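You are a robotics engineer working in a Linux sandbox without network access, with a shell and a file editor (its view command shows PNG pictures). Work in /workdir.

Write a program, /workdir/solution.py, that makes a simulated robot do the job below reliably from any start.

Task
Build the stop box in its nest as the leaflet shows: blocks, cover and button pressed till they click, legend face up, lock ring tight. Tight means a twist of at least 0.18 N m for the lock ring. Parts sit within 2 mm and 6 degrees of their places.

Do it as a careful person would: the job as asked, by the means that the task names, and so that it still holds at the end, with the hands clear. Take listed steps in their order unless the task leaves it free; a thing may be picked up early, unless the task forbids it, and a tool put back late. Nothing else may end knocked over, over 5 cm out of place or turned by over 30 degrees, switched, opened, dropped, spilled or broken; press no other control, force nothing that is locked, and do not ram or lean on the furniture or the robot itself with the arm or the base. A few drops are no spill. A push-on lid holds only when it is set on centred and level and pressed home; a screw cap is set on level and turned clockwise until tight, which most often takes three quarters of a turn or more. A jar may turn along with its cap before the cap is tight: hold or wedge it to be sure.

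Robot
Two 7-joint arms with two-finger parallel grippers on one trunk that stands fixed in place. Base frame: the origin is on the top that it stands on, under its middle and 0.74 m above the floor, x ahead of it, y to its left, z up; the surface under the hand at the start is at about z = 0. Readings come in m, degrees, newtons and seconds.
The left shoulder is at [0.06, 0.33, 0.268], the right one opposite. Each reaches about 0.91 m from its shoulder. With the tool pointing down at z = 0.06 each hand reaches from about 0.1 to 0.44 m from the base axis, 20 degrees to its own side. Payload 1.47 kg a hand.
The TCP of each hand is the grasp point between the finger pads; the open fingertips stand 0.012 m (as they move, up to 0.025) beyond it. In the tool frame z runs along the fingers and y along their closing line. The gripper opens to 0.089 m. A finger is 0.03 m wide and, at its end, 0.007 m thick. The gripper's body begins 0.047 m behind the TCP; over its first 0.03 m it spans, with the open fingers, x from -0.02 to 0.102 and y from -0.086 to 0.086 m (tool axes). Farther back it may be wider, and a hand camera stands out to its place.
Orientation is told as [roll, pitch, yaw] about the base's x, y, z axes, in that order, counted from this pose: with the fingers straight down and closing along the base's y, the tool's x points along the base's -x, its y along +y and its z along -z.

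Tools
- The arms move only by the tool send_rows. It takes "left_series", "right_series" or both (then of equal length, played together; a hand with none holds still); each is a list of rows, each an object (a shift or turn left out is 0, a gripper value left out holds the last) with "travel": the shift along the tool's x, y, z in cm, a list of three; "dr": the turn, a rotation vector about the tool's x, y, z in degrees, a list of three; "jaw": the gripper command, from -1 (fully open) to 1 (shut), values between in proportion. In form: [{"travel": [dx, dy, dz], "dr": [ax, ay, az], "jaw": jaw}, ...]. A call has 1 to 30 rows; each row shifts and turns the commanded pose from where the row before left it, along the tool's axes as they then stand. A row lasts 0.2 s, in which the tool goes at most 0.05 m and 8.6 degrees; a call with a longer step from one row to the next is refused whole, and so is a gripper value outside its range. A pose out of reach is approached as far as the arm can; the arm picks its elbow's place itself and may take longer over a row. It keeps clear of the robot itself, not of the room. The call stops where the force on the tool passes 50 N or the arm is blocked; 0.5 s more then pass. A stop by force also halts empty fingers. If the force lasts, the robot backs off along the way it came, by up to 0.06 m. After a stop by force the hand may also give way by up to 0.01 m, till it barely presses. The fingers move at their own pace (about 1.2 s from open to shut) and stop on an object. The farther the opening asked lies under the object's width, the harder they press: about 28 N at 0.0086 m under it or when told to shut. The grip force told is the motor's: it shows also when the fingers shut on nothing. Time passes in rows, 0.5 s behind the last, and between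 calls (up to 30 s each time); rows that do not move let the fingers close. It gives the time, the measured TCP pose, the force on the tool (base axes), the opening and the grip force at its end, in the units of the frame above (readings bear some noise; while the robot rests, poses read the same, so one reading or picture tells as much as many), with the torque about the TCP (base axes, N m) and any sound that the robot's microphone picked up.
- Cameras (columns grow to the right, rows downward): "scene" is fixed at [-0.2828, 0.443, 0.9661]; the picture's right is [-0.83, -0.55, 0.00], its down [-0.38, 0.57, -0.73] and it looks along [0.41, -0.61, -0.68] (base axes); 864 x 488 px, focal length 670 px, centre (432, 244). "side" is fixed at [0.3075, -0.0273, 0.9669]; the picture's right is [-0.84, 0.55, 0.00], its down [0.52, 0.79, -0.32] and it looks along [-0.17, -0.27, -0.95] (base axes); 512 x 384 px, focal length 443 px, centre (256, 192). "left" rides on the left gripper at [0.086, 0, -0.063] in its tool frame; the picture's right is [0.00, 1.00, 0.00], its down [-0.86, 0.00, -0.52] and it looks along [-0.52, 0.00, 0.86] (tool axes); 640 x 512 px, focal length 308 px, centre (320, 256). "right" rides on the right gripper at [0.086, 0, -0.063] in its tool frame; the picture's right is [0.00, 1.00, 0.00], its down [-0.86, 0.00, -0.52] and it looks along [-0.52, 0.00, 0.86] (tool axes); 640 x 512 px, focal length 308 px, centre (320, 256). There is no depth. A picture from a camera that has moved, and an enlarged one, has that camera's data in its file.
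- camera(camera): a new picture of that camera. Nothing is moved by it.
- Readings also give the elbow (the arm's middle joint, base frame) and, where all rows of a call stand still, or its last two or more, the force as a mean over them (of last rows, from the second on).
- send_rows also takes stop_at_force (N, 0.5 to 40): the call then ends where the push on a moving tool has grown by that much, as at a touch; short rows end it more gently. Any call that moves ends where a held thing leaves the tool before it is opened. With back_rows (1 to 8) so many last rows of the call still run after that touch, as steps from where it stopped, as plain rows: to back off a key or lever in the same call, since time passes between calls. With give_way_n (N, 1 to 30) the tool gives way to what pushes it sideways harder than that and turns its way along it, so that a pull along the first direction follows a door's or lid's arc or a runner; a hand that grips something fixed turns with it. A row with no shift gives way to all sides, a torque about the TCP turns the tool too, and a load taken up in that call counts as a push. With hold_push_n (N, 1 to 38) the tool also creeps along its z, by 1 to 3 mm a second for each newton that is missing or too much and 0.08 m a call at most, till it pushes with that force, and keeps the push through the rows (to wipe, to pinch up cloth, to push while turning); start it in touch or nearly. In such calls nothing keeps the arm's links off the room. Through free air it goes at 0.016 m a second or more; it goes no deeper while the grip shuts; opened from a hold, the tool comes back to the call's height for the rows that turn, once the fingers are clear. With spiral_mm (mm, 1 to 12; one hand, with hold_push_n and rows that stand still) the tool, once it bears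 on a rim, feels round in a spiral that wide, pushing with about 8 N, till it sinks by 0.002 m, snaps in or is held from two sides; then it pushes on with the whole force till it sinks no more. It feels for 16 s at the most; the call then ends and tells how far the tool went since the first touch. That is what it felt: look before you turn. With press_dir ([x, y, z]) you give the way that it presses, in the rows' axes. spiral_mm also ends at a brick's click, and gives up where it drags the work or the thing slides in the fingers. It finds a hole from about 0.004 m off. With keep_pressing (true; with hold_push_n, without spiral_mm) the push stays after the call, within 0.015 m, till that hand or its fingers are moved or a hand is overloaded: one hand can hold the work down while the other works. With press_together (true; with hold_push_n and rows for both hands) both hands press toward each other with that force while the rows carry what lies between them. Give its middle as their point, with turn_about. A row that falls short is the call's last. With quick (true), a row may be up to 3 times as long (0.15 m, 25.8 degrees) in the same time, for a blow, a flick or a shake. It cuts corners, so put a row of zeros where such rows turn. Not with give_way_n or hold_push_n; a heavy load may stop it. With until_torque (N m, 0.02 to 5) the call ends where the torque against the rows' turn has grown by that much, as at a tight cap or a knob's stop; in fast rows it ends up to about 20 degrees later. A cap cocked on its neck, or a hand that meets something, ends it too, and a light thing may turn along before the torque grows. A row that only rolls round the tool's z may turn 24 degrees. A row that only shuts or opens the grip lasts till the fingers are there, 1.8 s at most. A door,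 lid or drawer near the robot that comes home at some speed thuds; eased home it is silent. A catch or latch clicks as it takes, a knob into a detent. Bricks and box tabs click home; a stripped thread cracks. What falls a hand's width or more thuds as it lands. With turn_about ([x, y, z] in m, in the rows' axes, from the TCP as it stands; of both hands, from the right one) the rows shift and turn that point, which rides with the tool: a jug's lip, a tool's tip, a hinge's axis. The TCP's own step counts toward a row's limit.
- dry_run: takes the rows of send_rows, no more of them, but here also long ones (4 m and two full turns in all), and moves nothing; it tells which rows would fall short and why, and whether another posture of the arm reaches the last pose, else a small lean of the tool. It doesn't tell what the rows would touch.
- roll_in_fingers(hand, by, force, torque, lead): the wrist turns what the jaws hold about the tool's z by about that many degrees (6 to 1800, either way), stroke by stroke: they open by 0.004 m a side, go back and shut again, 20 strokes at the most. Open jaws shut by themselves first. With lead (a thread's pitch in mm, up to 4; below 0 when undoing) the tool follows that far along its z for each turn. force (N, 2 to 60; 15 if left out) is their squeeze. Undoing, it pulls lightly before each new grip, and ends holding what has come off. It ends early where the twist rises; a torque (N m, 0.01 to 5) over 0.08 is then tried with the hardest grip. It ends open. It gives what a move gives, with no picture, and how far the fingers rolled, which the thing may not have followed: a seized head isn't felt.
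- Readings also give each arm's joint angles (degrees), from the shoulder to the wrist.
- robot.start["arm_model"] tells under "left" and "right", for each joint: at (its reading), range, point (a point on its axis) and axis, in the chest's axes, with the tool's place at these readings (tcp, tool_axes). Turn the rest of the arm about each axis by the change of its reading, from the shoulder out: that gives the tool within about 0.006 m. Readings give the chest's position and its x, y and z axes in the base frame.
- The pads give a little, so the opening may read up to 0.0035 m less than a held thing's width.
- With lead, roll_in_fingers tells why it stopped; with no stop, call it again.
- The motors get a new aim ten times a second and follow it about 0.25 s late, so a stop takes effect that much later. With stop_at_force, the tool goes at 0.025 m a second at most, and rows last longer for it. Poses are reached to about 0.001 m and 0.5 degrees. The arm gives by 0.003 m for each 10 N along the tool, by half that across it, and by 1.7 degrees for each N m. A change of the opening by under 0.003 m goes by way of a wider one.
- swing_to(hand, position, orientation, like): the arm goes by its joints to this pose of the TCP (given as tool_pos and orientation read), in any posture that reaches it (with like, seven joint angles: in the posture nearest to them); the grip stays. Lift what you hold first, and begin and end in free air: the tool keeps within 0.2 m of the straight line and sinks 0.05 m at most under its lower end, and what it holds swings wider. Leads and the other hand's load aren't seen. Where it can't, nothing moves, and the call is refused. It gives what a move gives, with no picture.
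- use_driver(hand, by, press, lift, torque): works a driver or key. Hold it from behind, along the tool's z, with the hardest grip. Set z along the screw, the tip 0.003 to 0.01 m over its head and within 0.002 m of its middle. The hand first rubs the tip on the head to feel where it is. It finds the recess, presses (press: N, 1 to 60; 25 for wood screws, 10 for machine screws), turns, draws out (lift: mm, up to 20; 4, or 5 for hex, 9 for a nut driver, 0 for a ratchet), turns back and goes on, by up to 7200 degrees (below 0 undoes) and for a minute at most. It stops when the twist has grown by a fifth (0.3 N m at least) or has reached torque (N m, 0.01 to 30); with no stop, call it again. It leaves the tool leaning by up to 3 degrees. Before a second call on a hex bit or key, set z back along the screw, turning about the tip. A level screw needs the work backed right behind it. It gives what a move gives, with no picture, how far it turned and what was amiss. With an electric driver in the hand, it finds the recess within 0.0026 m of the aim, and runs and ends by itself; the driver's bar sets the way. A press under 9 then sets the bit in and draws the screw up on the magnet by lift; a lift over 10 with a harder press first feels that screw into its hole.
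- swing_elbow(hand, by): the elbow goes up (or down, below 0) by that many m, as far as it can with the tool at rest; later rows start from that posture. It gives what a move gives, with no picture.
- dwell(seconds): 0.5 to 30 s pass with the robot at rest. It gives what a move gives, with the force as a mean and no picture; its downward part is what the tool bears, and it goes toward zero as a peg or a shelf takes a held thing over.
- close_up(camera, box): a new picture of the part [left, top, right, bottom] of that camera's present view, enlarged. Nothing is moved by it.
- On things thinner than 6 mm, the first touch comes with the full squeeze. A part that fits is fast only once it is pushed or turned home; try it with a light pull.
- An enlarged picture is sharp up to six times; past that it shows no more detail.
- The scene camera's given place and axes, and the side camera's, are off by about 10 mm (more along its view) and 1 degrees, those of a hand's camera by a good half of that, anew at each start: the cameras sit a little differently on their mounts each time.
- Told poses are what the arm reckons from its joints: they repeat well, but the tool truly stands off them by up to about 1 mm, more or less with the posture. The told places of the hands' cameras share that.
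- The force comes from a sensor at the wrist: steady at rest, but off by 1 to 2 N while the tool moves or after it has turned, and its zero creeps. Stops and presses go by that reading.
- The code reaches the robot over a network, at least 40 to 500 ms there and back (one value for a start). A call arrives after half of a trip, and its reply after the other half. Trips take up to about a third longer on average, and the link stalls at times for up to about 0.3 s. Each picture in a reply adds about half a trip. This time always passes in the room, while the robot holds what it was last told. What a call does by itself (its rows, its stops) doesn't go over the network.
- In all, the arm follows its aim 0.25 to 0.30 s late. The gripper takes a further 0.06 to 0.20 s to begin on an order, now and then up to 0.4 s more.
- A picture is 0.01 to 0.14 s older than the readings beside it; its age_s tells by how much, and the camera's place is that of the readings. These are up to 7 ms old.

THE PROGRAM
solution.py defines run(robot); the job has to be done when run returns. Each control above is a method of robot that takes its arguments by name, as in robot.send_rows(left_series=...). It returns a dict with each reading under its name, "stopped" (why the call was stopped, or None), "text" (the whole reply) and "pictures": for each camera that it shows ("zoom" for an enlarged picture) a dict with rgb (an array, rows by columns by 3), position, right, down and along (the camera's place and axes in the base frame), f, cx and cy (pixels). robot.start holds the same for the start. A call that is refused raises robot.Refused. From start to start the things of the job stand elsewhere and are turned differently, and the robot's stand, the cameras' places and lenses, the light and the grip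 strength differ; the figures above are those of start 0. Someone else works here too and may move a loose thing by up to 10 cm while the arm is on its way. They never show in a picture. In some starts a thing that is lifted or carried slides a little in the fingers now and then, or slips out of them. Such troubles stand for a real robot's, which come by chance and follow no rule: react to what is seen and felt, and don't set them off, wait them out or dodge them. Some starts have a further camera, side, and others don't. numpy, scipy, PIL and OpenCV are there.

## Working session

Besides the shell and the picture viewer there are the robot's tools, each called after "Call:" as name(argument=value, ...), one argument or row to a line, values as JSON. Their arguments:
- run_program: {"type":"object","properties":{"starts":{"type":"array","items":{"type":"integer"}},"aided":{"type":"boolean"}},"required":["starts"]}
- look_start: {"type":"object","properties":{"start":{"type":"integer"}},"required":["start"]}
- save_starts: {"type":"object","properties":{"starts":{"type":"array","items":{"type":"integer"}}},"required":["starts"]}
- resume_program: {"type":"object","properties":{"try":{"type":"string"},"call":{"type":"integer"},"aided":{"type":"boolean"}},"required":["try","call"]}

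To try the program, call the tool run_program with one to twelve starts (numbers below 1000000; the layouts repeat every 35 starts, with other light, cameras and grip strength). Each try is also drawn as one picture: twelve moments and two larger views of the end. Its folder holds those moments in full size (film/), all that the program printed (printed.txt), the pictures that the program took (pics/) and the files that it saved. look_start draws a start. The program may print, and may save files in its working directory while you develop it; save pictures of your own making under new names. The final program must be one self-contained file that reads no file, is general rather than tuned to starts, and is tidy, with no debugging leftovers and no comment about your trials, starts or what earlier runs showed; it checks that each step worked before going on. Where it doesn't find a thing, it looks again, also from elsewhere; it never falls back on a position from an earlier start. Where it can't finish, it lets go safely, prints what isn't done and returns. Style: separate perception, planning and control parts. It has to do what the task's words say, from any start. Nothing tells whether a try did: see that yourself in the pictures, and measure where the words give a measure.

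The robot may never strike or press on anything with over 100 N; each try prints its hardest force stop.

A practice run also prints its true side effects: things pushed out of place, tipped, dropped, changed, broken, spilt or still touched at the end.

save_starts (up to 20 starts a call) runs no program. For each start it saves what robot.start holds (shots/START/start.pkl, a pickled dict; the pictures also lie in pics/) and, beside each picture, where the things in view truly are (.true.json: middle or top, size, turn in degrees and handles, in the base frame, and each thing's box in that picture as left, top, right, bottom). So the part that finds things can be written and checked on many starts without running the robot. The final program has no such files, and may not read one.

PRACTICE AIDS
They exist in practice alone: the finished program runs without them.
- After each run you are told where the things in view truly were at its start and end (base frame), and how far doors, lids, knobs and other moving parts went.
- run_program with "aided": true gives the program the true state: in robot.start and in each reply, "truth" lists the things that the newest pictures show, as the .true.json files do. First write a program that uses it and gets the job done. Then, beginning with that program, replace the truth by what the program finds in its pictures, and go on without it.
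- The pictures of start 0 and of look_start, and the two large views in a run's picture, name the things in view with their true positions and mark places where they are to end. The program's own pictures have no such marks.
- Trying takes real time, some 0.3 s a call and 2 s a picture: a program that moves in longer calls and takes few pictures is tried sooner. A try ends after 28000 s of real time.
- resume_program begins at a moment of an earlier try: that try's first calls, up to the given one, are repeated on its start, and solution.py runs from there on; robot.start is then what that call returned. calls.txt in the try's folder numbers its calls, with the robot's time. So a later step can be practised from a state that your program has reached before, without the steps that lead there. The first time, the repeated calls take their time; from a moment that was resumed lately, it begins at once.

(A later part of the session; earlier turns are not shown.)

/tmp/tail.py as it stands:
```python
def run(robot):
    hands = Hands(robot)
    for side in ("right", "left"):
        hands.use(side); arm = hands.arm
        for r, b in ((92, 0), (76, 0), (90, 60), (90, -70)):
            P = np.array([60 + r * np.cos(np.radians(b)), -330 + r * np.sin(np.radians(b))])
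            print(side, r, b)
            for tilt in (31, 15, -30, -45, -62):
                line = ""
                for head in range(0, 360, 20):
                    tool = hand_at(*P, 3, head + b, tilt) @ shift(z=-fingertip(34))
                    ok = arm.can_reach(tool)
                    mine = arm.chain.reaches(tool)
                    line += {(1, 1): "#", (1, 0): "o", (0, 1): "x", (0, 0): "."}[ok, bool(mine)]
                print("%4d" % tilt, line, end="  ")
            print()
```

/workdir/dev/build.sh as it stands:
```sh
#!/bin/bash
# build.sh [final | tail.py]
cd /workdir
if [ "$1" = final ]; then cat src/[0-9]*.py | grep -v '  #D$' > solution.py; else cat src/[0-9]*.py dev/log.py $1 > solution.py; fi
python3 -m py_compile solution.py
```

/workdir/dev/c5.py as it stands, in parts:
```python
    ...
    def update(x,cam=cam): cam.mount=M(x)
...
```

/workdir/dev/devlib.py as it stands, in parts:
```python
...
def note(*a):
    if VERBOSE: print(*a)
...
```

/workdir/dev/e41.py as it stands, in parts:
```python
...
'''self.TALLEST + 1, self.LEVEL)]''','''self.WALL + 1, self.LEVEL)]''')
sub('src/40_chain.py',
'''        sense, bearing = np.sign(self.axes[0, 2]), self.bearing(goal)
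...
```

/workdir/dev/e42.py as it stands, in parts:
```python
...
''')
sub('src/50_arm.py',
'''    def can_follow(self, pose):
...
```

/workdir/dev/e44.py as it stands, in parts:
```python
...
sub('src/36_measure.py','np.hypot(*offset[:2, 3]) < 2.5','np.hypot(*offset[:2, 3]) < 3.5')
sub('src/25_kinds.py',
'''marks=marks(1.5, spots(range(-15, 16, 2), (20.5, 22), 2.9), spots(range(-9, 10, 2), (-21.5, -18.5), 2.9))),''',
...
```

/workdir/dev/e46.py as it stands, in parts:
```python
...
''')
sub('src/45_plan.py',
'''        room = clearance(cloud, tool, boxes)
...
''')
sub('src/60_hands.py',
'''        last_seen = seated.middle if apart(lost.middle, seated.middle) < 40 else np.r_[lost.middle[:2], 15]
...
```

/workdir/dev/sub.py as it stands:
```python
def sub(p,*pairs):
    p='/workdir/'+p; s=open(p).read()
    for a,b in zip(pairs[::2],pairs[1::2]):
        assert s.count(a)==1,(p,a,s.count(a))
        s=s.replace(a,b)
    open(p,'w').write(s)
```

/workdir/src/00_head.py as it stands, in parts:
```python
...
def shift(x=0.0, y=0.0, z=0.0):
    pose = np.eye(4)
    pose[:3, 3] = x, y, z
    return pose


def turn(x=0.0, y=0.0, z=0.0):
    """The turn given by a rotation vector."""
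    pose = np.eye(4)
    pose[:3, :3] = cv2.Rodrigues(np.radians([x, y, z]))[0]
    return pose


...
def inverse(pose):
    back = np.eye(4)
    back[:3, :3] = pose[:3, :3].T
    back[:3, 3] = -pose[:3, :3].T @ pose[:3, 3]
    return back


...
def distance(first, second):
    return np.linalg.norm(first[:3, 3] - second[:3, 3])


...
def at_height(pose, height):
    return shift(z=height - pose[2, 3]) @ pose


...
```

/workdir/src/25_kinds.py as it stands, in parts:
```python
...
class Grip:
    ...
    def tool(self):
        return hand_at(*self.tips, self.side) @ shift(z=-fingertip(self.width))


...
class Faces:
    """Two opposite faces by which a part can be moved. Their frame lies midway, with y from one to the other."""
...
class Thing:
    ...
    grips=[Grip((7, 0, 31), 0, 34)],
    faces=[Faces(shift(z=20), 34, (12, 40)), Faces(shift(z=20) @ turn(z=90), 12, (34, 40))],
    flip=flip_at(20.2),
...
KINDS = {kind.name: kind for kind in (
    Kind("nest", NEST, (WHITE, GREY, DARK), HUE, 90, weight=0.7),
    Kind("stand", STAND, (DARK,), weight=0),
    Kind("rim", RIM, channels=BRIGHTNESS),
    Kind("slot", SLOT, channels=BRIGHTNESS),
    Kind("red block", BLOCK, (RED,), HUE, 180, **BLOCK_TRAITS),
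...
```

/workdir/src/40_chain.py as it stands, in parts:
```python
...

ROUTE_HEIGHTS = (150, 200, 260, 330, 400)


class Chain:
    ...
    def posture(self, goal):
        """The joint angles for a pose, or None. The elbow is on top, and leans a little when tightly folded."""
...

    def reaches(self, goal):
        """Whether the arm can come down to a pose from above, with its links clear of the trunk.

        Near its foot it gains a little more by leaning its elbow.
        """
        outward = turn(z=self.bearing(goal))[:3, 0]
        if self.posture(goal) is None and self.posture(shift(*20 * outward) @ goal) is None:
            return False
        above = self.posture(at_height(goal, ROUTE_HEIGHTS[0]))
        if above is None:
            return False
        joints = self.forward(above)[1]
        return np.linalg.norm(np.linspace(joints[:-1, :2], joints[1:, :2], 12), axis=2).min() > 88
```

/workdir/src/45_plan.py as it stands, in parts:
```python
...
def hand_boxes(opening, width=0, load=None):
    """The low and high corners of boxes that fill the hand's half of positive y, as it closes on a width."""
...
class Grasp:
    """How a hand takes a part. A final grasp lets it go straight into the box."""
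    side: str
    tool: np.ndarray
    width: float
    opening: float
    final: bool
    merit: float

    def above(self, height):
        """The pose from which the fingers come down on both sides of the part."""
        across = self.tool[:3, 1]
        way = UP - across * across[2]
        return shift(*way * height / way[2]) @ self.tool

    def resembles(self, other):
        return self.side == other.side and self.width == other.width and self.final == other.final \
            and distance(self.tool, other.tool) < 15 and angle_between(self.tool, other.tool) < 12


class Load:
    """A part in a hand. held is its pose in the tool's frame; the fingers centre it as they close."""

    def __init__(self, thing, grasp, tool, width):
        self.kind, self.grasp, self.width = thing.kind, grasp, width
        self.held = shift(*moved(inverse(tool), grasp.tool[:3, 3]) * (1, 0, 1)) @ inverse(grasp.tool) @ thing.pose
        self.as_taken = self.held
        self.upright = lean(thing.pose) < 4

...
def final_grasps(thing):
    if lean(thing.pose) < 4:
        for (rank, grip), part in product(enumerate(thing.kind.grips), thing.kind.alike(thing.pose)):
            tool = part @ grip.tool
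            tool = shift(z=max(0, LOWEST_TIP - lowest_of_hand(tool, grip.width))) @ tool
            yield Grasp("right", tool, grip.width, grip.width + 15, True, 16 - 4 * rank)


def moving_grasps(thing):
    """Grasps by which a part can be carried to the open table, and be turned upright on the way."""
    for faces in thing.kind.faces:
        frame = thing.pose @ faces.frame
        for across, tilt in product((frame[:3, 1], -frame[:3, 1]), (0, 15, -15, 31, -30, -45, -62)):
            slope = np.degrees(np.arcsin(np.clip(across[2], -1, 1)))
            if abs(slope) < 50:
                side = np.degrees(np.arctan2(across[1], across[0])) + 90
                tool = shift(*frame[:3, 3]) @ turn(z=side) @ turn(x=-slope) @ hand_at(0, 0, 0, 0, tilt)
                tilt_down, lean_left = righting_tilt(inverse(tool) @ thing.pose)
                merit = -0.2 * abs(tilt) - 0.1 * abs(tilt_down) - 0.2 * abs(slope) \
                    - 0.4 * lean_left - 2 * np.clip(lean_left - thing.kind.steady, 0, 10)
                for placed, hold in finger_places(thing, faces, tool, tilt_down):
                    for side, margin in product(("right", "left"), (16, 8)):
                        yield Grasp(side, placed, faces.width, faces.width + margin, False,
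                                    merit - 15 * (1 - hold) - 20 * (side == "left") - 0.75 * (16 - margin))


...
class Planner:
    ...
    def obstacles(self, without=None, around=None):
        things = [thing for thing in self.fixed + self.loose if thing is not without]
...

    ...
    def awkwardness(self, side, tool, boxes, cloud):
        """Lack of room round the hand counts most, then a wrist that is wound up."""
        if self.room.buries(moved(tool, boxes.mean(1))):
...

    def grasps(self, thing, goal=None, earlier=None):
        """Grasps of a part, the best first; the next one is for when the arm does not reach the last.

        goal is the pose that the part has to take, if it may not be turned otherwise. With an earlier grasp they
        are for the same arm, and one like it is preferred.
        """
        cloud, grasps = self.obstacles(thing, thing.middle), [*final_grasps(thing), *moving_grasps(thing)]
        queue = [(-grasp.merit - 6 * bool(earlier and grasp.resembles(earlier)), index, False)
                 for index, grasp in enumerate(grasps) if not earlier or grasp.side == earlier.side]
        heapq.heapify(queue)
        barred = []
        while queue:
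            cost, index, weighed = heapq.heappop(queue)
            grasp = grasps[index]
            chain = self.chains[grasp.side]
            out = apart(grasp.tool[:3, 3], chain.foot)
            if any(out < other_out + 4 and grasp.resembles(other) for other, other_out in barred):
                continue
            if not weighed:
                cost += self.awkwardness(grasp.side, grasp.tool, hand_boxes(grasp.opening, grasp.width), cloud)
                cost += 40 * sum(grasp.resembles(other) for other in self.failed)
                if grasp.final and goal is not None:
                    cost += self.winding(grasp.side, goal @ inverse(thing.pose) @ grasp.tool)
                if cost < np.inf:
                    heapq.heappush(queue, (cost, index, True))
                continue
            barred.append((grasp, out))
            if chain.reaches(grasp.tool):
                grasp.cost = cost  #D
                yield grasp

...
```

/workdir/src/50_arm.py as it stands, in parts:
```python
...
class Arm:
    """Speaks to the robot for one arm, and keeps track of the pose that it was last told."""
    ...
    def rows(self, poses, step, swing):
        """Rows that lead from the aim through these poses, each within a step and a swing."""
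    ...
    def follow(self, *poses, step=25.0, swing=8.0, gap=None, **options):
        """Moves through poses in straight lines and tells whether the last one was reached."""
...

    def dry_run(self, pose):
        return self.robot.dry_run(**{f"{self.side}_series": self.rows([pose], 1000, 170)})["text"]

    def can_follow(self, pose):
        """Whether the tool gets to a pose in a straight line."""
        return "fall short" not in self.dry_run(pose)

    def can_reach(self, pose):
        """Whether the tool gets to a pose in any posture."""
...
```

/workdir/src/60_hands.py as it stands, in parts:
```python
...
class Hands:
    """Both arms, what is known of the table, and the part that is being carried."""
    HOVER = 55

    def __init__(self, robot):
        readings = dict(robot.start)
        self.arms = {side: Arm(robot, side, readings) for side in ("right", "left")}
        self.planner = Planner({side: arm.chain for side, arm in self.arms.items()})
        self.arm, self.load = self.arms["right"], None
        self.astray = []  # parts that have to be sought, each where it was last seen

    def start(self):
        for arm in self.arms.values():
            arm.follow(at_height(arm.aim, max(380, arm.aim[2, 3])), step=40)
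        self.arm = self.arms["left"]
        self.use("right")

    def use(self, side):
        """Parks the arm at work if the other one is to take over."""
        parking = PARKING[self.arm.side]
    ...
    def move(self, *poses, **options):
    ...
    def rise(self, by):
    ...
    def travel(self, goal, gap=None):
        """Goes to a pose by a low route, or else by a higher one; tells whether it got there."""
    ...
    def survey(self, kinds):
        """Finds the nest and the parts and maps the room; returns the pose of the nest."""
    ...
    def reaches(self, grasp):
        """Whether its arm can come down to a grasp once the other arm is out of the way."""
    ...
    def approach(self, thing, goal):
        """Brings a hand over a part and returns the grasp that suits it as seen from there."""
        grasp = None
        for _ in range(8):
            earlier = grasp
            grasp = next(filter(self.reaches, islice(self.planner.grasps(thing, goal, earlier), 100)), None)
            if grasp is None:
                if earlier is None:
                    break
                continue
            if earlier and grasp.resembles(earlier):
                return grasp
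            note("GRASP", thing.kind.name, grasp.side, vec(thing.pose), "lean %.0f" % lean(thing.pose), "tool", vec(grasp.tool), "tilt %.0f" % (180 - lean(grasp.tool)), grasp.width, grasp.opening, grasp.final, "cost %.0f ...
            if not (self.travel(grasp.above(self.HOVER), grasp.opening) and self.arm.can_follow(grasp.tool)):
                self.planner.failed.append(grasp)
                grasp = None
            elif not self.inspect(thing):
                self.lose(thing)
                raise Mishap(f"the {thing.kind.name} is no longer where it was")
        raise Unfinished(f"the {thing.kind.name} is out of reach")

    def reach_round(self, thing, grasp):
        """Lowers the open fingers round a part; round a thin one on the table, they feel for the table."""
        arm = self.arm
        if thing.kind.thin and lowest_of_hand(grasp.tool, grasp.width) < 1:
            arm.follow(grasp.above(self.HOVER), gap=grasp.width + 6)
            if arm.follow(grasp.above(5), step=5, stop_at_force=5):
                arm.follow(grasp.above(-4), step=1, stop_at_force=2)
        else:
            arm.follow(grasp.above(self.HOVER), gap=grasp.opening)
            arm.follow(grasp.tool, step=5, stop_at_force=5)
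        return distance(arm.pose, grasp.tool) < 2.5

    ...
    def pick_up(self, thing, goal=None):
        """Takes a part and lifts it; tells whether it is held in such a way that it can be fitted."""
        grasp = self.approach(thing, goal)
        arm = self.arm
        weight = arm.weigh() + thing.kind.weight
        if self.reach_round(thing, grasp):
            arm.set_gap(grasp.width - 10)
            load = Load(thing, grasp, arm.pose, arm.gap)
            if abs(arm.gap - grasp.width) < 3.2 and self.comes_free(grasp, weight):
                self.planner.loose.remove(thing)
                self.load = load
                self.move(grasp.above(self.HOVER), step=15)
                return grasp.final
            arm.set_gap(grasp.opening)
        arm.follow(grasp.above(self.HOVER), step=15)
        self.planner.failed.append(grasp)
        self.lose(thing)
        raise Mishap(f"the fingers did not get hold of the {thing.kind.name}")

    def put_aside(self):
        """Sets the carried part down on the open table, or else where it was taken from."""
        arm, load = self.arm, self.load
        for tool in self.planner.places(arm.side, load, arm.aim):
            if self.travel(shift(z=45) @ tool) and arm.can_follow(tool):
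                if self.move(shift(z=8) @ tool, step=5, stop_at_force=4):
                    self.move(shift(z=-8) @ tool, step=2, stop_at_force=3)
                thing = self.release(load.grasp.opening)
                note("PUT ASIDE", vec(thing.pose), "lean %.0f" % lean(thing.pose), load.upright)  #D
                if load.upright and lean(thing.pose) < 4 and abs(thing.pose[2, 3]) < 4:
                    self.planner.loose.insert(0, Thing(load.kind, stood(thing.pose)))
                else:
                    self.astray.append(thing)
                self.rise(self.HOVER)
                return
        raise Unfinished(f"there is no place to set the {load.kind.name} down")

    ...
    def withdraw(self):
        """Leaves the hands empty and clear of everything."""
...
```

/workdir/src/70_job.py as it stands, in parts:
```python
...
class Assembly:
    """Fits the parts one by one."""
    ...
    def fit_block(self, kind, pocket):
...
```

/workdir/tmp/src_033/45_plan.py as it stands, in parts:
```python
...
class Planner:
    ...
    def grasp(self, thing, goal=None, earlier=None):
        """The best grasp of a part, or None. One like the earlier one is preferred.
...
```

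```bash
cd /workdir/dev; cat > e47.py <<'EOF'
from sub import sub
sub('src/25_kinds.py',
'''    faces=[Faces(shift(z=20), 34, (12, 40)), Faces(shift(z=20) @ turn(z=90), 12, (34, 40))],''',
'''    faces=[Faces(shift(z=20), 34, (12, 40)), Faces(shift(z=20) @ turn(z=90), 12, (34, 40)),
           Faces(shift(z=22) @ turn(x=90), 43, (5, 8))],''')
sub('src/45_plan.py',
'''    tool: np.ndarray
    width: float
    opening: float''','''    tool: np.ndarray
    part: np.ndarray  # the pose of the part once the fingers have closed
    width: float
    opening: float''',
'''@ inverse(grasp.tool) @ thing.pose
''','''@ inverse(grasp.tool) @ grasp.part
''',
'''yield Grasp("right", tool, grip.width,''','''yield Grasp("right", tool, thing.pose, grip.width,''',
'''def moving_grasps(thing):
    """Grasps by which a part can be carried to the open table, and be turned upright on the way."""
''','''def moving_grasps(thing, skew=0):
    """Grasps by which a part can be carried to the open table, and be turned upright on the way.

    With a skew, the fingers turn the part that far where it lies as they close.
    """
    thing = Thing(thing.kind, shift(*thing.middle) @ turn(z=skew) @ shift(*-thing.middle) @ thing.pose)
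''',
'''merit = -0.2 * abs(tilt) - 0.1 * abs(tilt_down) - 0.2 * abs(slope) \\''','''merit = -0.2 * abs(tilt) - 0.1 * abs(tilt_down) - 0.2 * abs(slope) - 2 * abs(skew) \\''',
'''product(("right", "left"), (16, 8)):
                        yield Grasp(side, placed, faces.width,''','''product(("right", "left"), (20,) if skew else (16, 8)):
                        yield Grasp(side, placed, thing.pose, faces.width,''',
'''        cloud, grasps = self.obstacles(thing, thing.middle), [*final_grasps(thing), *moving_grasps(thing)]
''','''        cloud, grasps = self.obstacles(thing, thing.middle), list(final_grasps(thing))
        for skew in (0, 20, -20) if thing.kind.period else (0,):
            grasps += moving_grasps(thing, skew)
''')
sub('src/60_hands.py','earlier), 100)), None)','earlier), 160)), None)')
EOF
PYTHONPATH=.:$PYTHONPATH python3 e47.py && ./build.sh; cat t_fault.py
```

```text
# Practice only: makes carried parts fall, to exercise the recovery.
_Hands = Hands
class Hands(_Hands):
    def survey(self, kinds):
        nest = _Hands.survey(self, kinds)
        self.rng = np.random.default_rng(int(self.arm.camera.mount[0, 3] * 1e5) + FAULT_SEED)
        names = FAULT_KINDS or list(self.rng.choice(["red block", "green block", "gland", "cover", "legend", "ring", "button"], FAULT_COUNT, replace=False))
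        self.faults = {n: int(self.rng.choice(FAULT_WHEN)) for n in names}
        note("FAULTS", self.faults)
        return nest
    def check_load(self):
        load, arm = self.load, self.arm
        if load and load.grasp.final and load.kind.name in self.faults:
            self.faults[load.kind.name] -= 1
            if self.faults[load.kind.name] <= 0:
                del self.faults[load.kind.name]
                note("FAULT", load.kind.name, vec(arm.pose))
                high = arm.pose[2, 3] > 140
                way = self.rng.uniform(-24, 24, 2) * high
                rows = arm.rows([shift(*way, 3) @ arm.aim @ turn(*self.rng.uniform(-1, 1, 3) * (14, 14, 20) * high)], 8, 5)
                rows[0]["jaw"] = arm.jaw(load.width + 6)
                arm.play(rows); arm.set_gap(load.width + 6); arm.follow(shift(z=0 if high else 40) @ arm.aim); arm.set_gap(0)
        _Hands.check_load(self)
```

```bash
cd /workdir; cat > dev/t_third.py <<'EOF'


def run(robot):
    try: _third(robot)
    except Exception: note(traceback.format_exc()); raise

def _third(robot):
    hands = Hands(robot); hands.start()
    names = ["gland", "cover", "legend", "ring", "button"]
    nest = hands.survey([KINDS[n] for n in names])
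    a = Assembly(hands, nest)
    for n, p in (("red block", -16.2), ("green block", 0)):
        t = Thing(KINDS[n], nest @ shift(p, 0, 10)); hands.planner.fixed.append(t); a.landmarks.append(t)
    hands.astray.append(Thing(KINDS["red block"], shift(169, -312, 0)))
    a.fit_block(KINDS["red block"], 16.2)
    hands.withdraw()
EOF
dev/build.sh /workdir/dev/t_third.py
```

```text
(no output)
```

Call:
resume_program(
  try="040_start163",
  call=172,
  aided=true,
)

```text
start 163: the program crashed; ended at 215 s after 23 calls; force stops 0; side effects: none; picture: runs/043_start163/film.png
truly, at the start (base frame, m): cable gland middle [0.452, -0.072, 0.01], turned -66.0 degrees; legend plate middle [0.358, -0.06, 0.018], turned -90.0 degrees; stop box cover middle [0.2, -0.164, 0.031], turned 109.0 degrees; lock ring middle [0.239, -0.477, 0.005], turned 179.0 degrees; mushroom button middle [0.365, -0.246, 0.014], turned 75.0 degrees; red contact block middle [0.381, -0.468, 0.022], turned -107.0 degrees; green contact block middle [0.294, -0.23, 0.022], turned 162.0 degrees; red contact block middle [0.108, -0.019, 0.022], turned -9.0 degrees; leaflet middle [0.538, -0.37, 0.133], turned -94.0 degrees; stop box base middle [0.333, -0.365, 0.021], turned -90.0 degrees; worn brake disc middle [0.283, 0.09, 0.008], turned -80.0 degrees; joint cover middle [0.323, 0.225, 0.083], turned -90.0 degrees
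truly, at the end (base frame, m): cable gland middle [0.452, -0.072, 0.01], turned -66.0 degrees; legend plate middle [0.358, -0.06, 0.018], turned -90.0 degrees; stop box cover middle [0.2, -0.164, 0.031], turned 109.0 degrees; lock ring middle [0.239, -0.477, 0.005], turned 179.0 degrees; mushroom button middle [0.365, -0.246, 0.014], turned 75.0 degrees; red contact block middle [0.169, -0.312, 0.006], turned 130.0 degrees; green contact block middle [0.333, -0.365, 0.032], turned 90.0 degrees; red contact block middle [0.333, -0.349, 0.032], turned -90.0 degrees; stop box base middle [0.333, -0.365, 0.021], turned -90.0 degrees; leaflet middle [0.538, -0.37, 0.133], turned -94.0 degrees; joint cover middle [0.323, 0.225, 0.083], turned -90.0 degrees
Traceback (most recent call last):
  File "solution.py", line 2333, in run
    try: _third(robot)
         ~~~~~~^^^^^^^
  File "solution.py", line 2339, in _third
    nest = hands.survey([KINDS[n] for n in names])
  File "solution.py", line 1751, in survey
    nest = self.find_nest(views)
  File "solution.py", line 1781, in find_nest
    near += self.views_from(stations, moved(pose, (0, 0, 15)), radius)
            ~~~~~~~~~~~~~~~^^^^^^^^^^^^^^^^^^^^^^^^^^^^^^^^^^^^^^^^^^^
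  File "solution.py", line 1744, in views_from
    return [self.arm.look(around, radius) for station in stations if self.travel(station, FULL_GAP)]
            ~~~~~~~~~~~~~^^^^^^^^^^^^^^^^
  File "solution.py", line 1637, in look
    picture = self.call("close_up", camera=self.side, box=self.frame(around, radius))["pictures"]["zoom"]
                                                          ~~~~~~~~~~^^^^^^^^^^^^^^^^
  File "solution.py", line 1646, in frame
    told = self.robot.start["pictures"][self.side]
           ~~~~~~~~~~~~~~~~~~~~~~~~~~~~^^^^^^^^^^^
KeyError: 'right'
```

```bash
cd /workdir; cat >> dev/t_third.py <<'EOF'
_look = Arm.look
def look(self, around=None, radius=0.0):
    if self.side not in self.robot.start["pictures"]:
        self.robot.start["pictures"].update(self.robot.camera(camera=self.side)["pictures"])
    return _look(self, around, radius)
Arm.look = look
EOF
dev/build.sh /workdir/dev/t_third.py
```

```text
(no output)
```

Call:
resume_program(
  try="040_start163",
  call=172,
  aided=true,
)

```text
start 163: the program crashed; ended at 318 s after 176 calls; force stops 0; side effects: none; picture: runs/044_start163/film.png
truly, at the start (base frame, m): cable gland middle [0.452, -0.072, 0.01], turned -66.0 degrees; legend plate middle [0.358, -0.06, 0.018], turned -90.0 degrees; stop box cover middle [0.2, -0.164, 0.031], turned 109.0 degrees; lock ring middle [0.239, -0.477, 0.005], turned 179.0 degrees; mushroom button middle [0.365, -0.246, 0.014], turned 75.0 degrees; red contact block middle [0.381, -0.468, 0.022], turned -107.0 degrees; green contact block middle [0.294, -0.23, 0.022], turned 162.0 degrees; red contact block middle [0.108, -0.019, 0.022], turned -9.0 degrees; leaflet middle [0.538, -0.37, 0.133],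 turned -94.0 degrees; stop box base middle [0.333, -0.365, 0.021], turned -90.0 degrees; worn brake disc middle [0.283, 0.09, 0.008], turned -80.0 degrees; joint cover middle [0.323, 0.225, 0.083], turned -90.0 degrees
truly, at the end (base frame, m): cable gland middle [0.452, -0.072, 0.01], turned -66.0 degrees; legend plate middle [0.358, -0.06, 0.018], turned -90.0 degrees; stop box cover middle [0.2, -0.164, 0.031], turned 109.0 degrees; lock ring middle [0.239, -0.477, 0.005], turned 179.0 degrees; mushroom button middle [0.365, -0.246, 0.014], turned 75.0 degrees; red contact block middle [0.169, -0.312, 0.006], turned 130.0 degrees; red contact block middle [0.333, -0.349, 0.032], turned -90.0 degrees; stop box base middle [0.333, -0.365, 0.021], turned -90.0 degrees; leaflet middle [0.538, -0.37, 0.133], turned -94.0 degrees; joint cover middle [0.323, 0.225, 0.083], turned -90.0 degrees; worn brake disc middle [0.283, 0.09, 0.008], turned -80.0 degrees
Traceback (most recent call last):
  File "solution.py", line 2333, in run
    try: _third(robot)
         ~~~~~~^^^^^^^
  File "solution.py", line 2344, in _third
    a.fit_block(KINDS["red block"], 16.2)
    ~~~~~~~~~~~^^^^^^^^^^^^^^^^^^^^^^^^^^
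  File "solution.py", line 2160, in fit_block
    self.landmarks.append(self.place(Seat(kind, shift(pocket, 0, 10), side=0, clear=48, short_by=3.5, opening=44)))
                          ~~~~~~~~~~^^^^^^^^^^^^^^^^^^^^^^^^^^^^^^^^^^^^^^^^^^^^^^^^^^^^^^^^^^^^^^^^^^^^^^^^^^^^^^
  File "solution.py", line 2026, in place
    if self.try_placing(seat, seated):
       ~~~~~~~~~~~~~~~~^^^^^^^^^^^^^^
  File "solution.py", line 2045, in try_placing
    elif hands.pick_up(thing, seated.pose if seat.side is None else None):
         ~~~~~~~~~~~~~^^^^^^^^^^^^^^^^^^^^^^^^^^^^^^^^^^^^^^^^^^^^^^^^^^^
  File "solution.py", line 1925, in pick_up
    grasp = self.approach(thing, goal)
  File "solution.py", line 1890, in approach
    raise Unfinished(f"the {thing.kind.name} is out of reach")
<run_path>.Unfinished: the red block is out of reach
```

```bash
cd /workdir; sed -n '/^LEAD/,$p' runs/044_start163/log.txt | grep -v "^   option\|^   marks\|^view" | cut -c1-220 | head -50
```

```text
LEAD red block [ 169. -312.   15.]
    240.0 r send_ 4 [ 331.5 -364.1  150.2  -90.1] F [ 0.7 -0.3 -0.2] tz -0.02 gap 88.4 0.1 J [-35   2 161  82]
    242.2 r swing 0 [ 253.2 -360.3  223.6  -29.9] F [ 1.2 -0.1 -1. ] tz 0.02 gap 88.4 0.1 J [-34   0 147  13]
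    244.1 r swing 0 [ 253.8 -262.8  223.6   30.3] F [ 0.9  0.5 -1.3] tz -0.01 gap 88.4 0.1 J [-31   1 145  -7]
    248.0 r swing 0 [ 169.1 -400.8  205.1   89.9] F [ 1.  -0.7  0.3] tz 0.05 gap 88.4 0.1 J [ -57   -3  162 -146]
locate red block 1.63 flat 1.41 [ 169.08 -310.71    8.13] lean 89.8 90.0
truth red block err [-1.45  1.48  0.05] yaw -4.1 tilt 90 lean 90.0 [0.0, 0.012]
thing red block [ 154.14 -293.07    6.05  125.86] 0
thing gland [445.51 -61.56   0.   -63.  ] 0.86
thing cover [ 197.61 -165.31    0.     18.  ] 0.89
thing legend [357.38 -60.4   16.   -89.91] 0.88
thing ring [ 240.22 -475.81    0.      0.  ] 0.64
thing button [ 363.53 -246.56    0.      0.  ] 0.93
GRASP red block right [ 154.14 -293.07    6.05  125.86] lean 90 tool [ 171.29 -307.64   27.51   37.55] tilt 31 43 59 False cost 67
    252.8 r send_ 1 [ 169.2 -400.7  205.1   89.9] F [ 0.9 -0.7  0.2] tz 0.04 gap 59.5 0.0 J [ -57   -3  162 -146]
    254.3 r swing 0 [ 247.9 -444.7  205.9   90.2] F [ 0.9 -0.6  0.1] tz 0.05 gap 59.5 0.0 J [ -35   -2  151 -143]
    257.7 r swing 0 [ 171.4 -307.8  150.3   37.3] F [ 0.9  0.5 -1.5] tz -0.02 gap 59.5 0.0 J [-43   0 165 -10]
    259.5 r send_ 5 [ 171.1 -307.7  260.4   37.3] F [ 0.9  0.3 -1.5] tz -0.04 gap 59.5 0.1 J [-48   0 150 -12]
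    260.4 r swing 0 [ 171.2 -307.7  260.    37.3] F [ 0.8  0.3 -1.5] tz -0.04 gap 59.5 0.1 J [-48   0 150 -12]
GRASP red block right [ 154.14 -293.07    6.05  125.86] lean 90 tool [ 183.28 -330.98   28.23  127.55] tilt 30 34 50 False cost 57
NO REACH [ 183.28 -330.98   83.23  127.55]
    265.2 r swing 0 [ 289.5 -523.6  380.1  -40.1] F [ 0.4  0.  -0.6] tz -0.01 gap 59.5 0.0 J [-33  -1 122   0]
GRASP red block left [ 154.14 -293.07    6.05  125.86] lean 90 tool [ 181.94 -319.67   26.94  -32.45] tilt 15 34 54 False cost 77
NO REACH [ 181.94 -319.67   81.94  -32.45]
GRASP red block left [ 154.14 -293.07    6.05  125.86] lean 90 tool [ 171.29 -307.64   27.51   37.55] tilt 31 43 59 False cost 88
    271.3 l send_ 1 [290.2 523.2 379.7  40. ] F [-2.2 -2.5  0.5] tz 0.01 gap 58.8 0.1 J [-33  -1 122   1]
refused 2 [ 171.29 -307.64  330.     37.55] [ 70.32  25.52   0.    73.26  30.78  73.32 100.91]
    274.1 l swing 0 [499.8 146.4 385.5  36.1] F [-2.4 -2.3  0.3] tz 0.09 gap 58.8 0.0 J [-4  1 98 51]
refused 1 [ 171.29 -307.64  330.     37.55] [ 70.32  25.52   0.    73.26  30.78  73.32 100.91]
    276.4 l swing 0 [ 410.8 -113.3  365.5   35. ] F [-2.8 -2.1  0.9] tz 0.09 gap 58.8 0.1 J [11  1 86 76]
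refused 0 [ 171.29 -307.64  330.     37.55] [ 70.32  25.52   0.    73.26  30.78  73.32 100.91]
refused 2 [ 171.29 -307.64  260.     37.55] [70.99 26.1  -0.   83.25 32.91 64.   95.52]
    277.8 l swing 0 [ 307.6 -226.1  316.    35.2] F [-2.9 -2.4  0.8] tz 0.04 gap 58.8 0.0 J [18  1 84 86]
refused 1 [ 171.29 -307.64  260.     37.55] [70.99 26.1  -0.   83.25 32.91 64.   95.52]
    279.7 l swing 0 [ 243.6 -271.4  290.1   36.1] F [-2.9 -2.3  0.8] tz 0.02 gap 58.8 0.1 J [22  1 84 91]
refused 0 [ 171.29 -307.64  260.     37.55] [70.99 26.1  -0.   83.25 32.91 64.   95.52]
    282.5 l send_ 2 [ 244.  -271.2  329.9   36.2] F [-2.7 -2.4  0.6] tz 0.01 gap 58.8 0.1 J [22  1 77 94]
    286.2 l swing 0 [289.9 523.2 380.   40.1] F [-2.2 -2.2  0.4] tz 0.0 gap 58.8 0.1 J [-33  -1 122   0]
GRASP red block right [ 154.14 -293.07    6.05  125.86] lean 90 tool [ 183.28 -330.98   28.23  127.55] tilt 30 34 50 False cost 97
NO REACH [ 183.28 -330.98   83.23  127.55]
GRASP red block left [ 154.14 -293.07    6.05  125.86] lean 90 tool [ 176.32 -303.78   27.01 -142.45] tilt 45 43 59 False cost 97
    295.0 l send_ 1 [290.8 522.6 399.4  40.1] F [-2.3 -2.2  0.4] tz 0.0 gap 58.8 0.0 J [-32  -1 118   1]
    297.9 l swing 0 [ 176.9 -304.4  400.4 -142.4] F [-1.2 -0.9  0.6] tz 0.01 gap 58.8 0.0 J [ 24   2  71 -84]
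refused 2 [ 176.32 -303.78  260.   -142.45] [ 66.79  24.67   0.    89.57  50.1   63.26 -98.42]
    299.1 l swing 0 [ 176.8 -311.1  332.1 -142.9] F [-1.3 -0.5  0.1] tz 0.04 gap 58.8 0.1 J [ 24   3  80 -91]
refused 1 [ 176.32 -303.78  260.   -142.45] [ 66.79  24.67   0.    89.57  50.1   63.26 -98.42]
refused 0 [ 176.01 -309.23  296.6  -142.85] [ 66.48  24.44  -0.    84.68  48.78  67.08 -94.83]
    302.1 l send_ 3 [ 177.5 -310.5  399.8 -142.9] F [-1.8 -0.9  0.4] tz 0.05 gap 58.8 0.0 J [ 25   4  69 -83]
    305.2 l swing 0 [290.4 523.  400.2  40. ] F [-2.3 -2.2  0.6] tz 0.01 gap 58.8 0.0 J [-32  -1 118   0]
    306.1 l send_ 1 [290.5 523.2 380.3  39.8] F [-2.  -2.5  0.7] tz 0.0 gap 58.8 0.0 J [-33  -1 122   0]
```

```bash
cd /workdir/dev; grep -n "HOVER\|\.reaches(" ../src/*.py; cat > e48.py <<'EOF'
from sub import sub
sub('src/40_chain.py',
'''ROUTE_HEIGHTS = (150, 200, 260, 330, 400)
''','''ROUTE_HEIGHTS = (150, 200, 260, 330, 400)
HOVER = 55  # how far over its place on a part a hand waits and looks
''',
'''    def reaches(self, goal):
        """Whether the arm can come down to a pose from above, with its links clear of the trunk.
''','''    def reaches(self, goal, hover=None):
        """Whether the arm can come down to a pose, straight or by way of another, with its links clear of the trunk.
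''',
'''self.posture(at_height(goal, ROUTE_HEIGHTS[0]))''','''self.posture(at_height(goal if hover is None else hover, ROUTE_HEIGHTS[0]))''')
sub('src/45_plan.py',
'''        return shift(*way * height / way[2]) @ self.tool
''','''        return shift(*way * height / way[2]) @ self.tool

    @cached_property
    def hover(self):
        """Where the hand waits over the part. A tilted one is drawn back toward its wrist."""
        back = -self.tool[:3, 2]
        return shift(*70 * back) @ self.above(HOVER - 70 * back[2])
''',
'''                cost += self.awkwardness(grasp.side, grasp.tool, hand_boxes(grasp.opening, grasp.width), cloud)
''','''                boxes = hand_boxes(grasp.opening, grasp.width)
                cost += max(self.awkwardness(grasp.side, tool, boxes, cloud) for tool in (grasp.tool, grasp.hover))
''',
'''chain.reaches(grasp.tool)''','''chain.reaches(grasp.tool, grasp.hover)''')
sub('src/60_hands.py',
'''    HOVER = 55

    def __init__''','''
    def __init__''',
'''        arm = self.arm
        if distance(arm.aim, grasp.above(self.HOVER)) < 15:
            return arm.can_reach(grasp.tool)
        return arm.can_reach(grasp.tool) and arm.can_reach(at_height(grasp.tool, ROUTE_HEIGHTS[0]))
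''','''        way = [grasp.tool, grasp.hover]
        if distance(self.arm.aim, grasp.hover) > 15:
            way.append(at_height(grasp.hover, ROUTE_HEIGHTS[0]))
        return all(map(self.arm.can_reach, way))
''',
'''self.travel(grasp.above(self.HOVER), grasp.opening) and self.arm.can_follow(grasp.tool)''',
'''self.travel(grasp.hover, grasp.opening) and self.arm.can_follow(grasp.above(10), grasp.tool)''',
'''            arm.follow(grasp.above(self.HOVER), gap=grasp.width + 6)''','''            arm.follow(grasp.hover, gap=grasp.width + 6)''',
'''            arm.follow(grasp.above(self.HOVER), gap=grasp.opening)
            arm.follow(grasp.tool, step=5, stop_at_force=5)''','''            arm.follow(grasp.hover, gap=grasp.opening)
            arm.follow(grasp.above(10), grasp.tool, step=5, stop_at_force=5)''',
'''self.move(grasp.above(self.HOVER), step=15)''','''self.move(grasp.above(10), grasp.hover, step=15)''',
'''        arm.follow(grasp.above(self.HOVER), step=15)
''','''        arm.follow(grasp.hover, step=15)
''',
'self.rise(self.HOVER)','self.rise(HOVER)')
sub('src/50_arm.py',
'''    def dry_run(self, pose):
        return self.robot.dry_run(**{f"{self.side}_series": self.rows([pose], 1000, 170)})["text"]

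    def can_follow(self, pose):
        """Whether the tool gets to a pose in a straight line."""
        return "fall short" not in self.dry_run(pose)
''','''    def dry_run(self, *poses):
        return self.robot.dry_run(**{f"{self.side}_series": self.rows(poses, 1000, 170)})["text"]

    def can_follow(self, *poses):
        """Whether the tool gets through poses in straight lines."""
        return "fall short" not in self.dry_run(*poses)
''')
EOF
PYTHONPATH=.:$PYTHONPATH python3 e48.py && ./build.sh /workdir/dev/t_third.py
```

```text
../src/45_plan.py:201:            if chain.reaches(grasp.tool):
../src/45_plan.py:218:                if cost < np.inf and self.chains[side].reaches(tools[index]):
../src/45_plan.py:233:            if cost < 10 and self.chains["right"].posture(tool) is not None and self.chains["right"].reaches(tool):
../src/60_hands.py:15:    HOVER = 55
../src/60_hands.py:213:        if distance(arm.aim, grasp.above(self.HOVER)) < 15:
../src/60_hands.py:230:            if not (self.travel(grasp.above(self.HOVER), grasp.opening) and self.arm.can_follow(grasp.tool)):
../src/60_hands.py:242:            arm.follow(grasp.above(self.HOVER), gap=grasp.width + 6)
../src/60_hands.py:246:            arm.follow(grasp.above(self.HOVER), gap=grasp.opening)
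../src/60_hands.py:280:                self.move(grasp.above(self.HOVER), step=15)
../src/60_hands.py:283:        arm.follow(grasp.above(self.HOVER), step=15)
../src/60_hands.py:301:                self.rise(self.HOVER)
```

Call:
resume_program(
  try="040_start163",
  call=172,
  aided=true,
)

```text
start 163: the program ran to its end; ended at 466 s after 271 calls; force stops 0; side effects: none; picture: runs/045_start163/film.png
truly, at the start (base frame, m): cable gland middle [0.452, -0.072, 0.01], turned -66.0 degrees; legend plate middle [0.358, -0.06, 0.018], turned -90.0 degrees; stop box cover middle [0.2, -0.164, 0.031], turned 109.0 degrees; lock ring middle [0.239, -0.477, 0.005], turned 179.0 degrees; mushroom button middle [0.365, -0.246, 0.014], turned 75.0 degrees; red contact block middle [0.381, -0.468, 0.022], turned -107.0 degrees; green contact block middle [0.294, -0.23, 0.022], turned 162.0 degrees; red contact block middle [0.108, -0.019, 0.022], turned -9.0 degrees; leaflet middle [0.538, -0.37, 0.133], turned -94.0 degrees; stop box base middle [0.333, -0.365, 0.021], turned -90.0 degrees; worn brake disc middle [0.283, 0.09, 0.008], turned -80.0 degrees; joint cover middle [0.323, 0.225, 0.083], turned -90.0 degrees
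truly, at the end (base frame, m): cable gland middle [0.452, -0.072, 0.01], turned -66.0 degrees; legend plate middle [0.358, -0.06, 0.018], turned -90.0 degrees; stop box cover middle [0.2, -0.164, 0.031], turned 109.0 degrees; lock ring middle [0.239, -0.477, 0.005], turned 179.0 degrees; mushroom button middle [0.365, -0.246, 0.014], turned 75.0 degrees; red contact block middle [0.333, -0.381, 0.032], turned 90.0 degrees; green contact block middle [0.333, -0.365, 0.032], turned 90.0 degrees; red contact block middle [0.333, -0.349, 0.032], turned -90.0 degrees; stop box base middle [0.333, -0.365, 0.021], turned -90.0 degrees; leaflet middle [0.538, -0.37, 0.133], turned -94.0 degrees; joint cover middle [0.323, 0.225, 0.083], turned -90.0 degrees
```

```bash
cd /workdir; sed -n '/^LEAD/,$p' runs/045_start163/log.txt | grep  "^GRASP\|^NO\|^refused\|^PUT\|^MISH\|^locate\|^truth\|^insert\|passed its\|blocked" | cut -c1-220 | head -50
```

```text
locate red block 1.52 flat 1.36 [ 168.65 -311.43    7.39] lean 90.0 90.0
truth red block err [-1.42  1.16  0.05] yaw 2.1 tilt 90 lean 90.0 [0.0, 0.012]
GRASP red block right [ 154.11 -293.45    6.05  132.12] lean 90 tool [ 171.31 -307.95   27.51   37.76] tilt 31 43 59 False cost 67
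GRASP red block right [ 154.11 -293.45    6.05  132.12] lean 90 tool [ 183.39 -331.25   28.23  127.76] tilt 30 34 50 False cost 56
GRASP red block right [ 154.11 -293.45    6.05  132.12] lean 90 tool [ 179.52 -326.26   28.25  -52.24] tilt 31 34 50 False cost 22
GRASP red block right [ 154.11 -293.45    6.05  132.12] lean 90 tool [ 179.56 -326.32   27.62  127.76] tilt 45 34 50 False cost 42
GRASP red block right [ 154.11 -293.45    6.05  132.12] lean 90 tool [ 179.14 -325.78   28.23  127.76] tilt 30 34 50 False cost 52
GRASP red block right [ 154.11 -293.45    6.05  132.12] lean 90 tool [ 179.52 -326.26   28.25  -52.24] tilt 31 34 50 False cost 62
GRASP red block right [ 154.11 -293.45    6.05  132.12] lean 90 tool [ 171.31 -307.95   27.51   37.76] tilt 31 43 59 False cost 67
PUT ASIDE [188.75 -20.62  12.31  59.8 ] lean 90 False
locate red block 1.79 flat 1.79 [208.15 -30.59   5.87] lean 88.8 90.0
truth red block err [-0.85 -0.6   0.05] yaw -80.8 tilt 90 lean 90.0 [0.0, 0.012]
GRASP red block right [189.22 -19.4    6.05 -15.79] lean 90 tool [211.25 -32.44  26.94 -30.62] tilt 15 34 50 False cost 14
refused 2 [188.31 -27.08 260.   -80.  ] [ 82.57  26.23  -0.    93.64 -21.59 129.28 160.39]
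refused 1 [188.31 -27.08 260.   -80.  ] [ 82.57  26.23  -0.    93.64 -21.59 129.28 160.39]
refused 0 [188.31 -27.08 260.   -80.  ] [ 82.57  26.23  -0.    93.64 -21.59 129.28 160.39]
refused 2 [188.31 -27.08 260.   -80.  ] [ 82.57  26.23  -0.    93.64 -21.59 129.28 160.39]
refused 1 [188.31 -27.08 260.   -80.  ] [ 82.57  26.23  -0.    93.64 -21.59 129.28 160.39]
refused 0 [188.31 -27.08 260.   -80.  ] [ 82.57  26.23  -0.    93.64 -21.59 129.28 160.39]
NO REACH [188.31 -11.08  71.72 -80.  ]
refused 2 [202.62  45.6  200.   120.  ] [  38.16   -9.36    0.    153.54   85.66   70.76 -142.15]
refused 1 [119.47 -34.82 200.    56.19] [ 54.55   4.46   0.   125.24  28.76  98.5    3.4 ]
refused 1 [202.62  45.6  200.   120.  ] [  38.16   -9.36    0.    153.54   85.66   70.76 -142.15]
PUT ASIDE [191.93  63.79  -0.2  119.8 ] lean 3 False
locate red block 1.84 flat 1.74 [191.45  63.89  21.24] lean 0.4 0.0
truth red block err [-0.56 -1.17 -0.  ] yaw 0.3 tilt 0 lean 0.0 [0.0, 0.044]
GRASP red block right [191.44  63.83  -0.   -60.69] lean 0 tool [188.01  69.93  54.36 119.31] tilt 0 34 49 True cost -16
truth red block err [-0.7  -0.88 -0.  ] yaw 0.7 tilt 0 lean 0.0 [0.0, 0.044]
truth red block err [-0.69 -0.04  0.3 ] yaw -0.1 tilt 0 lean 0.0 [0.054, 0.098]
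insert [0 0] short by 1.0
truth red block err [-1.29  0.79  0.  ] yaw 0.0 tilt 0 lean 0.0 [0.01, 0.054]
```

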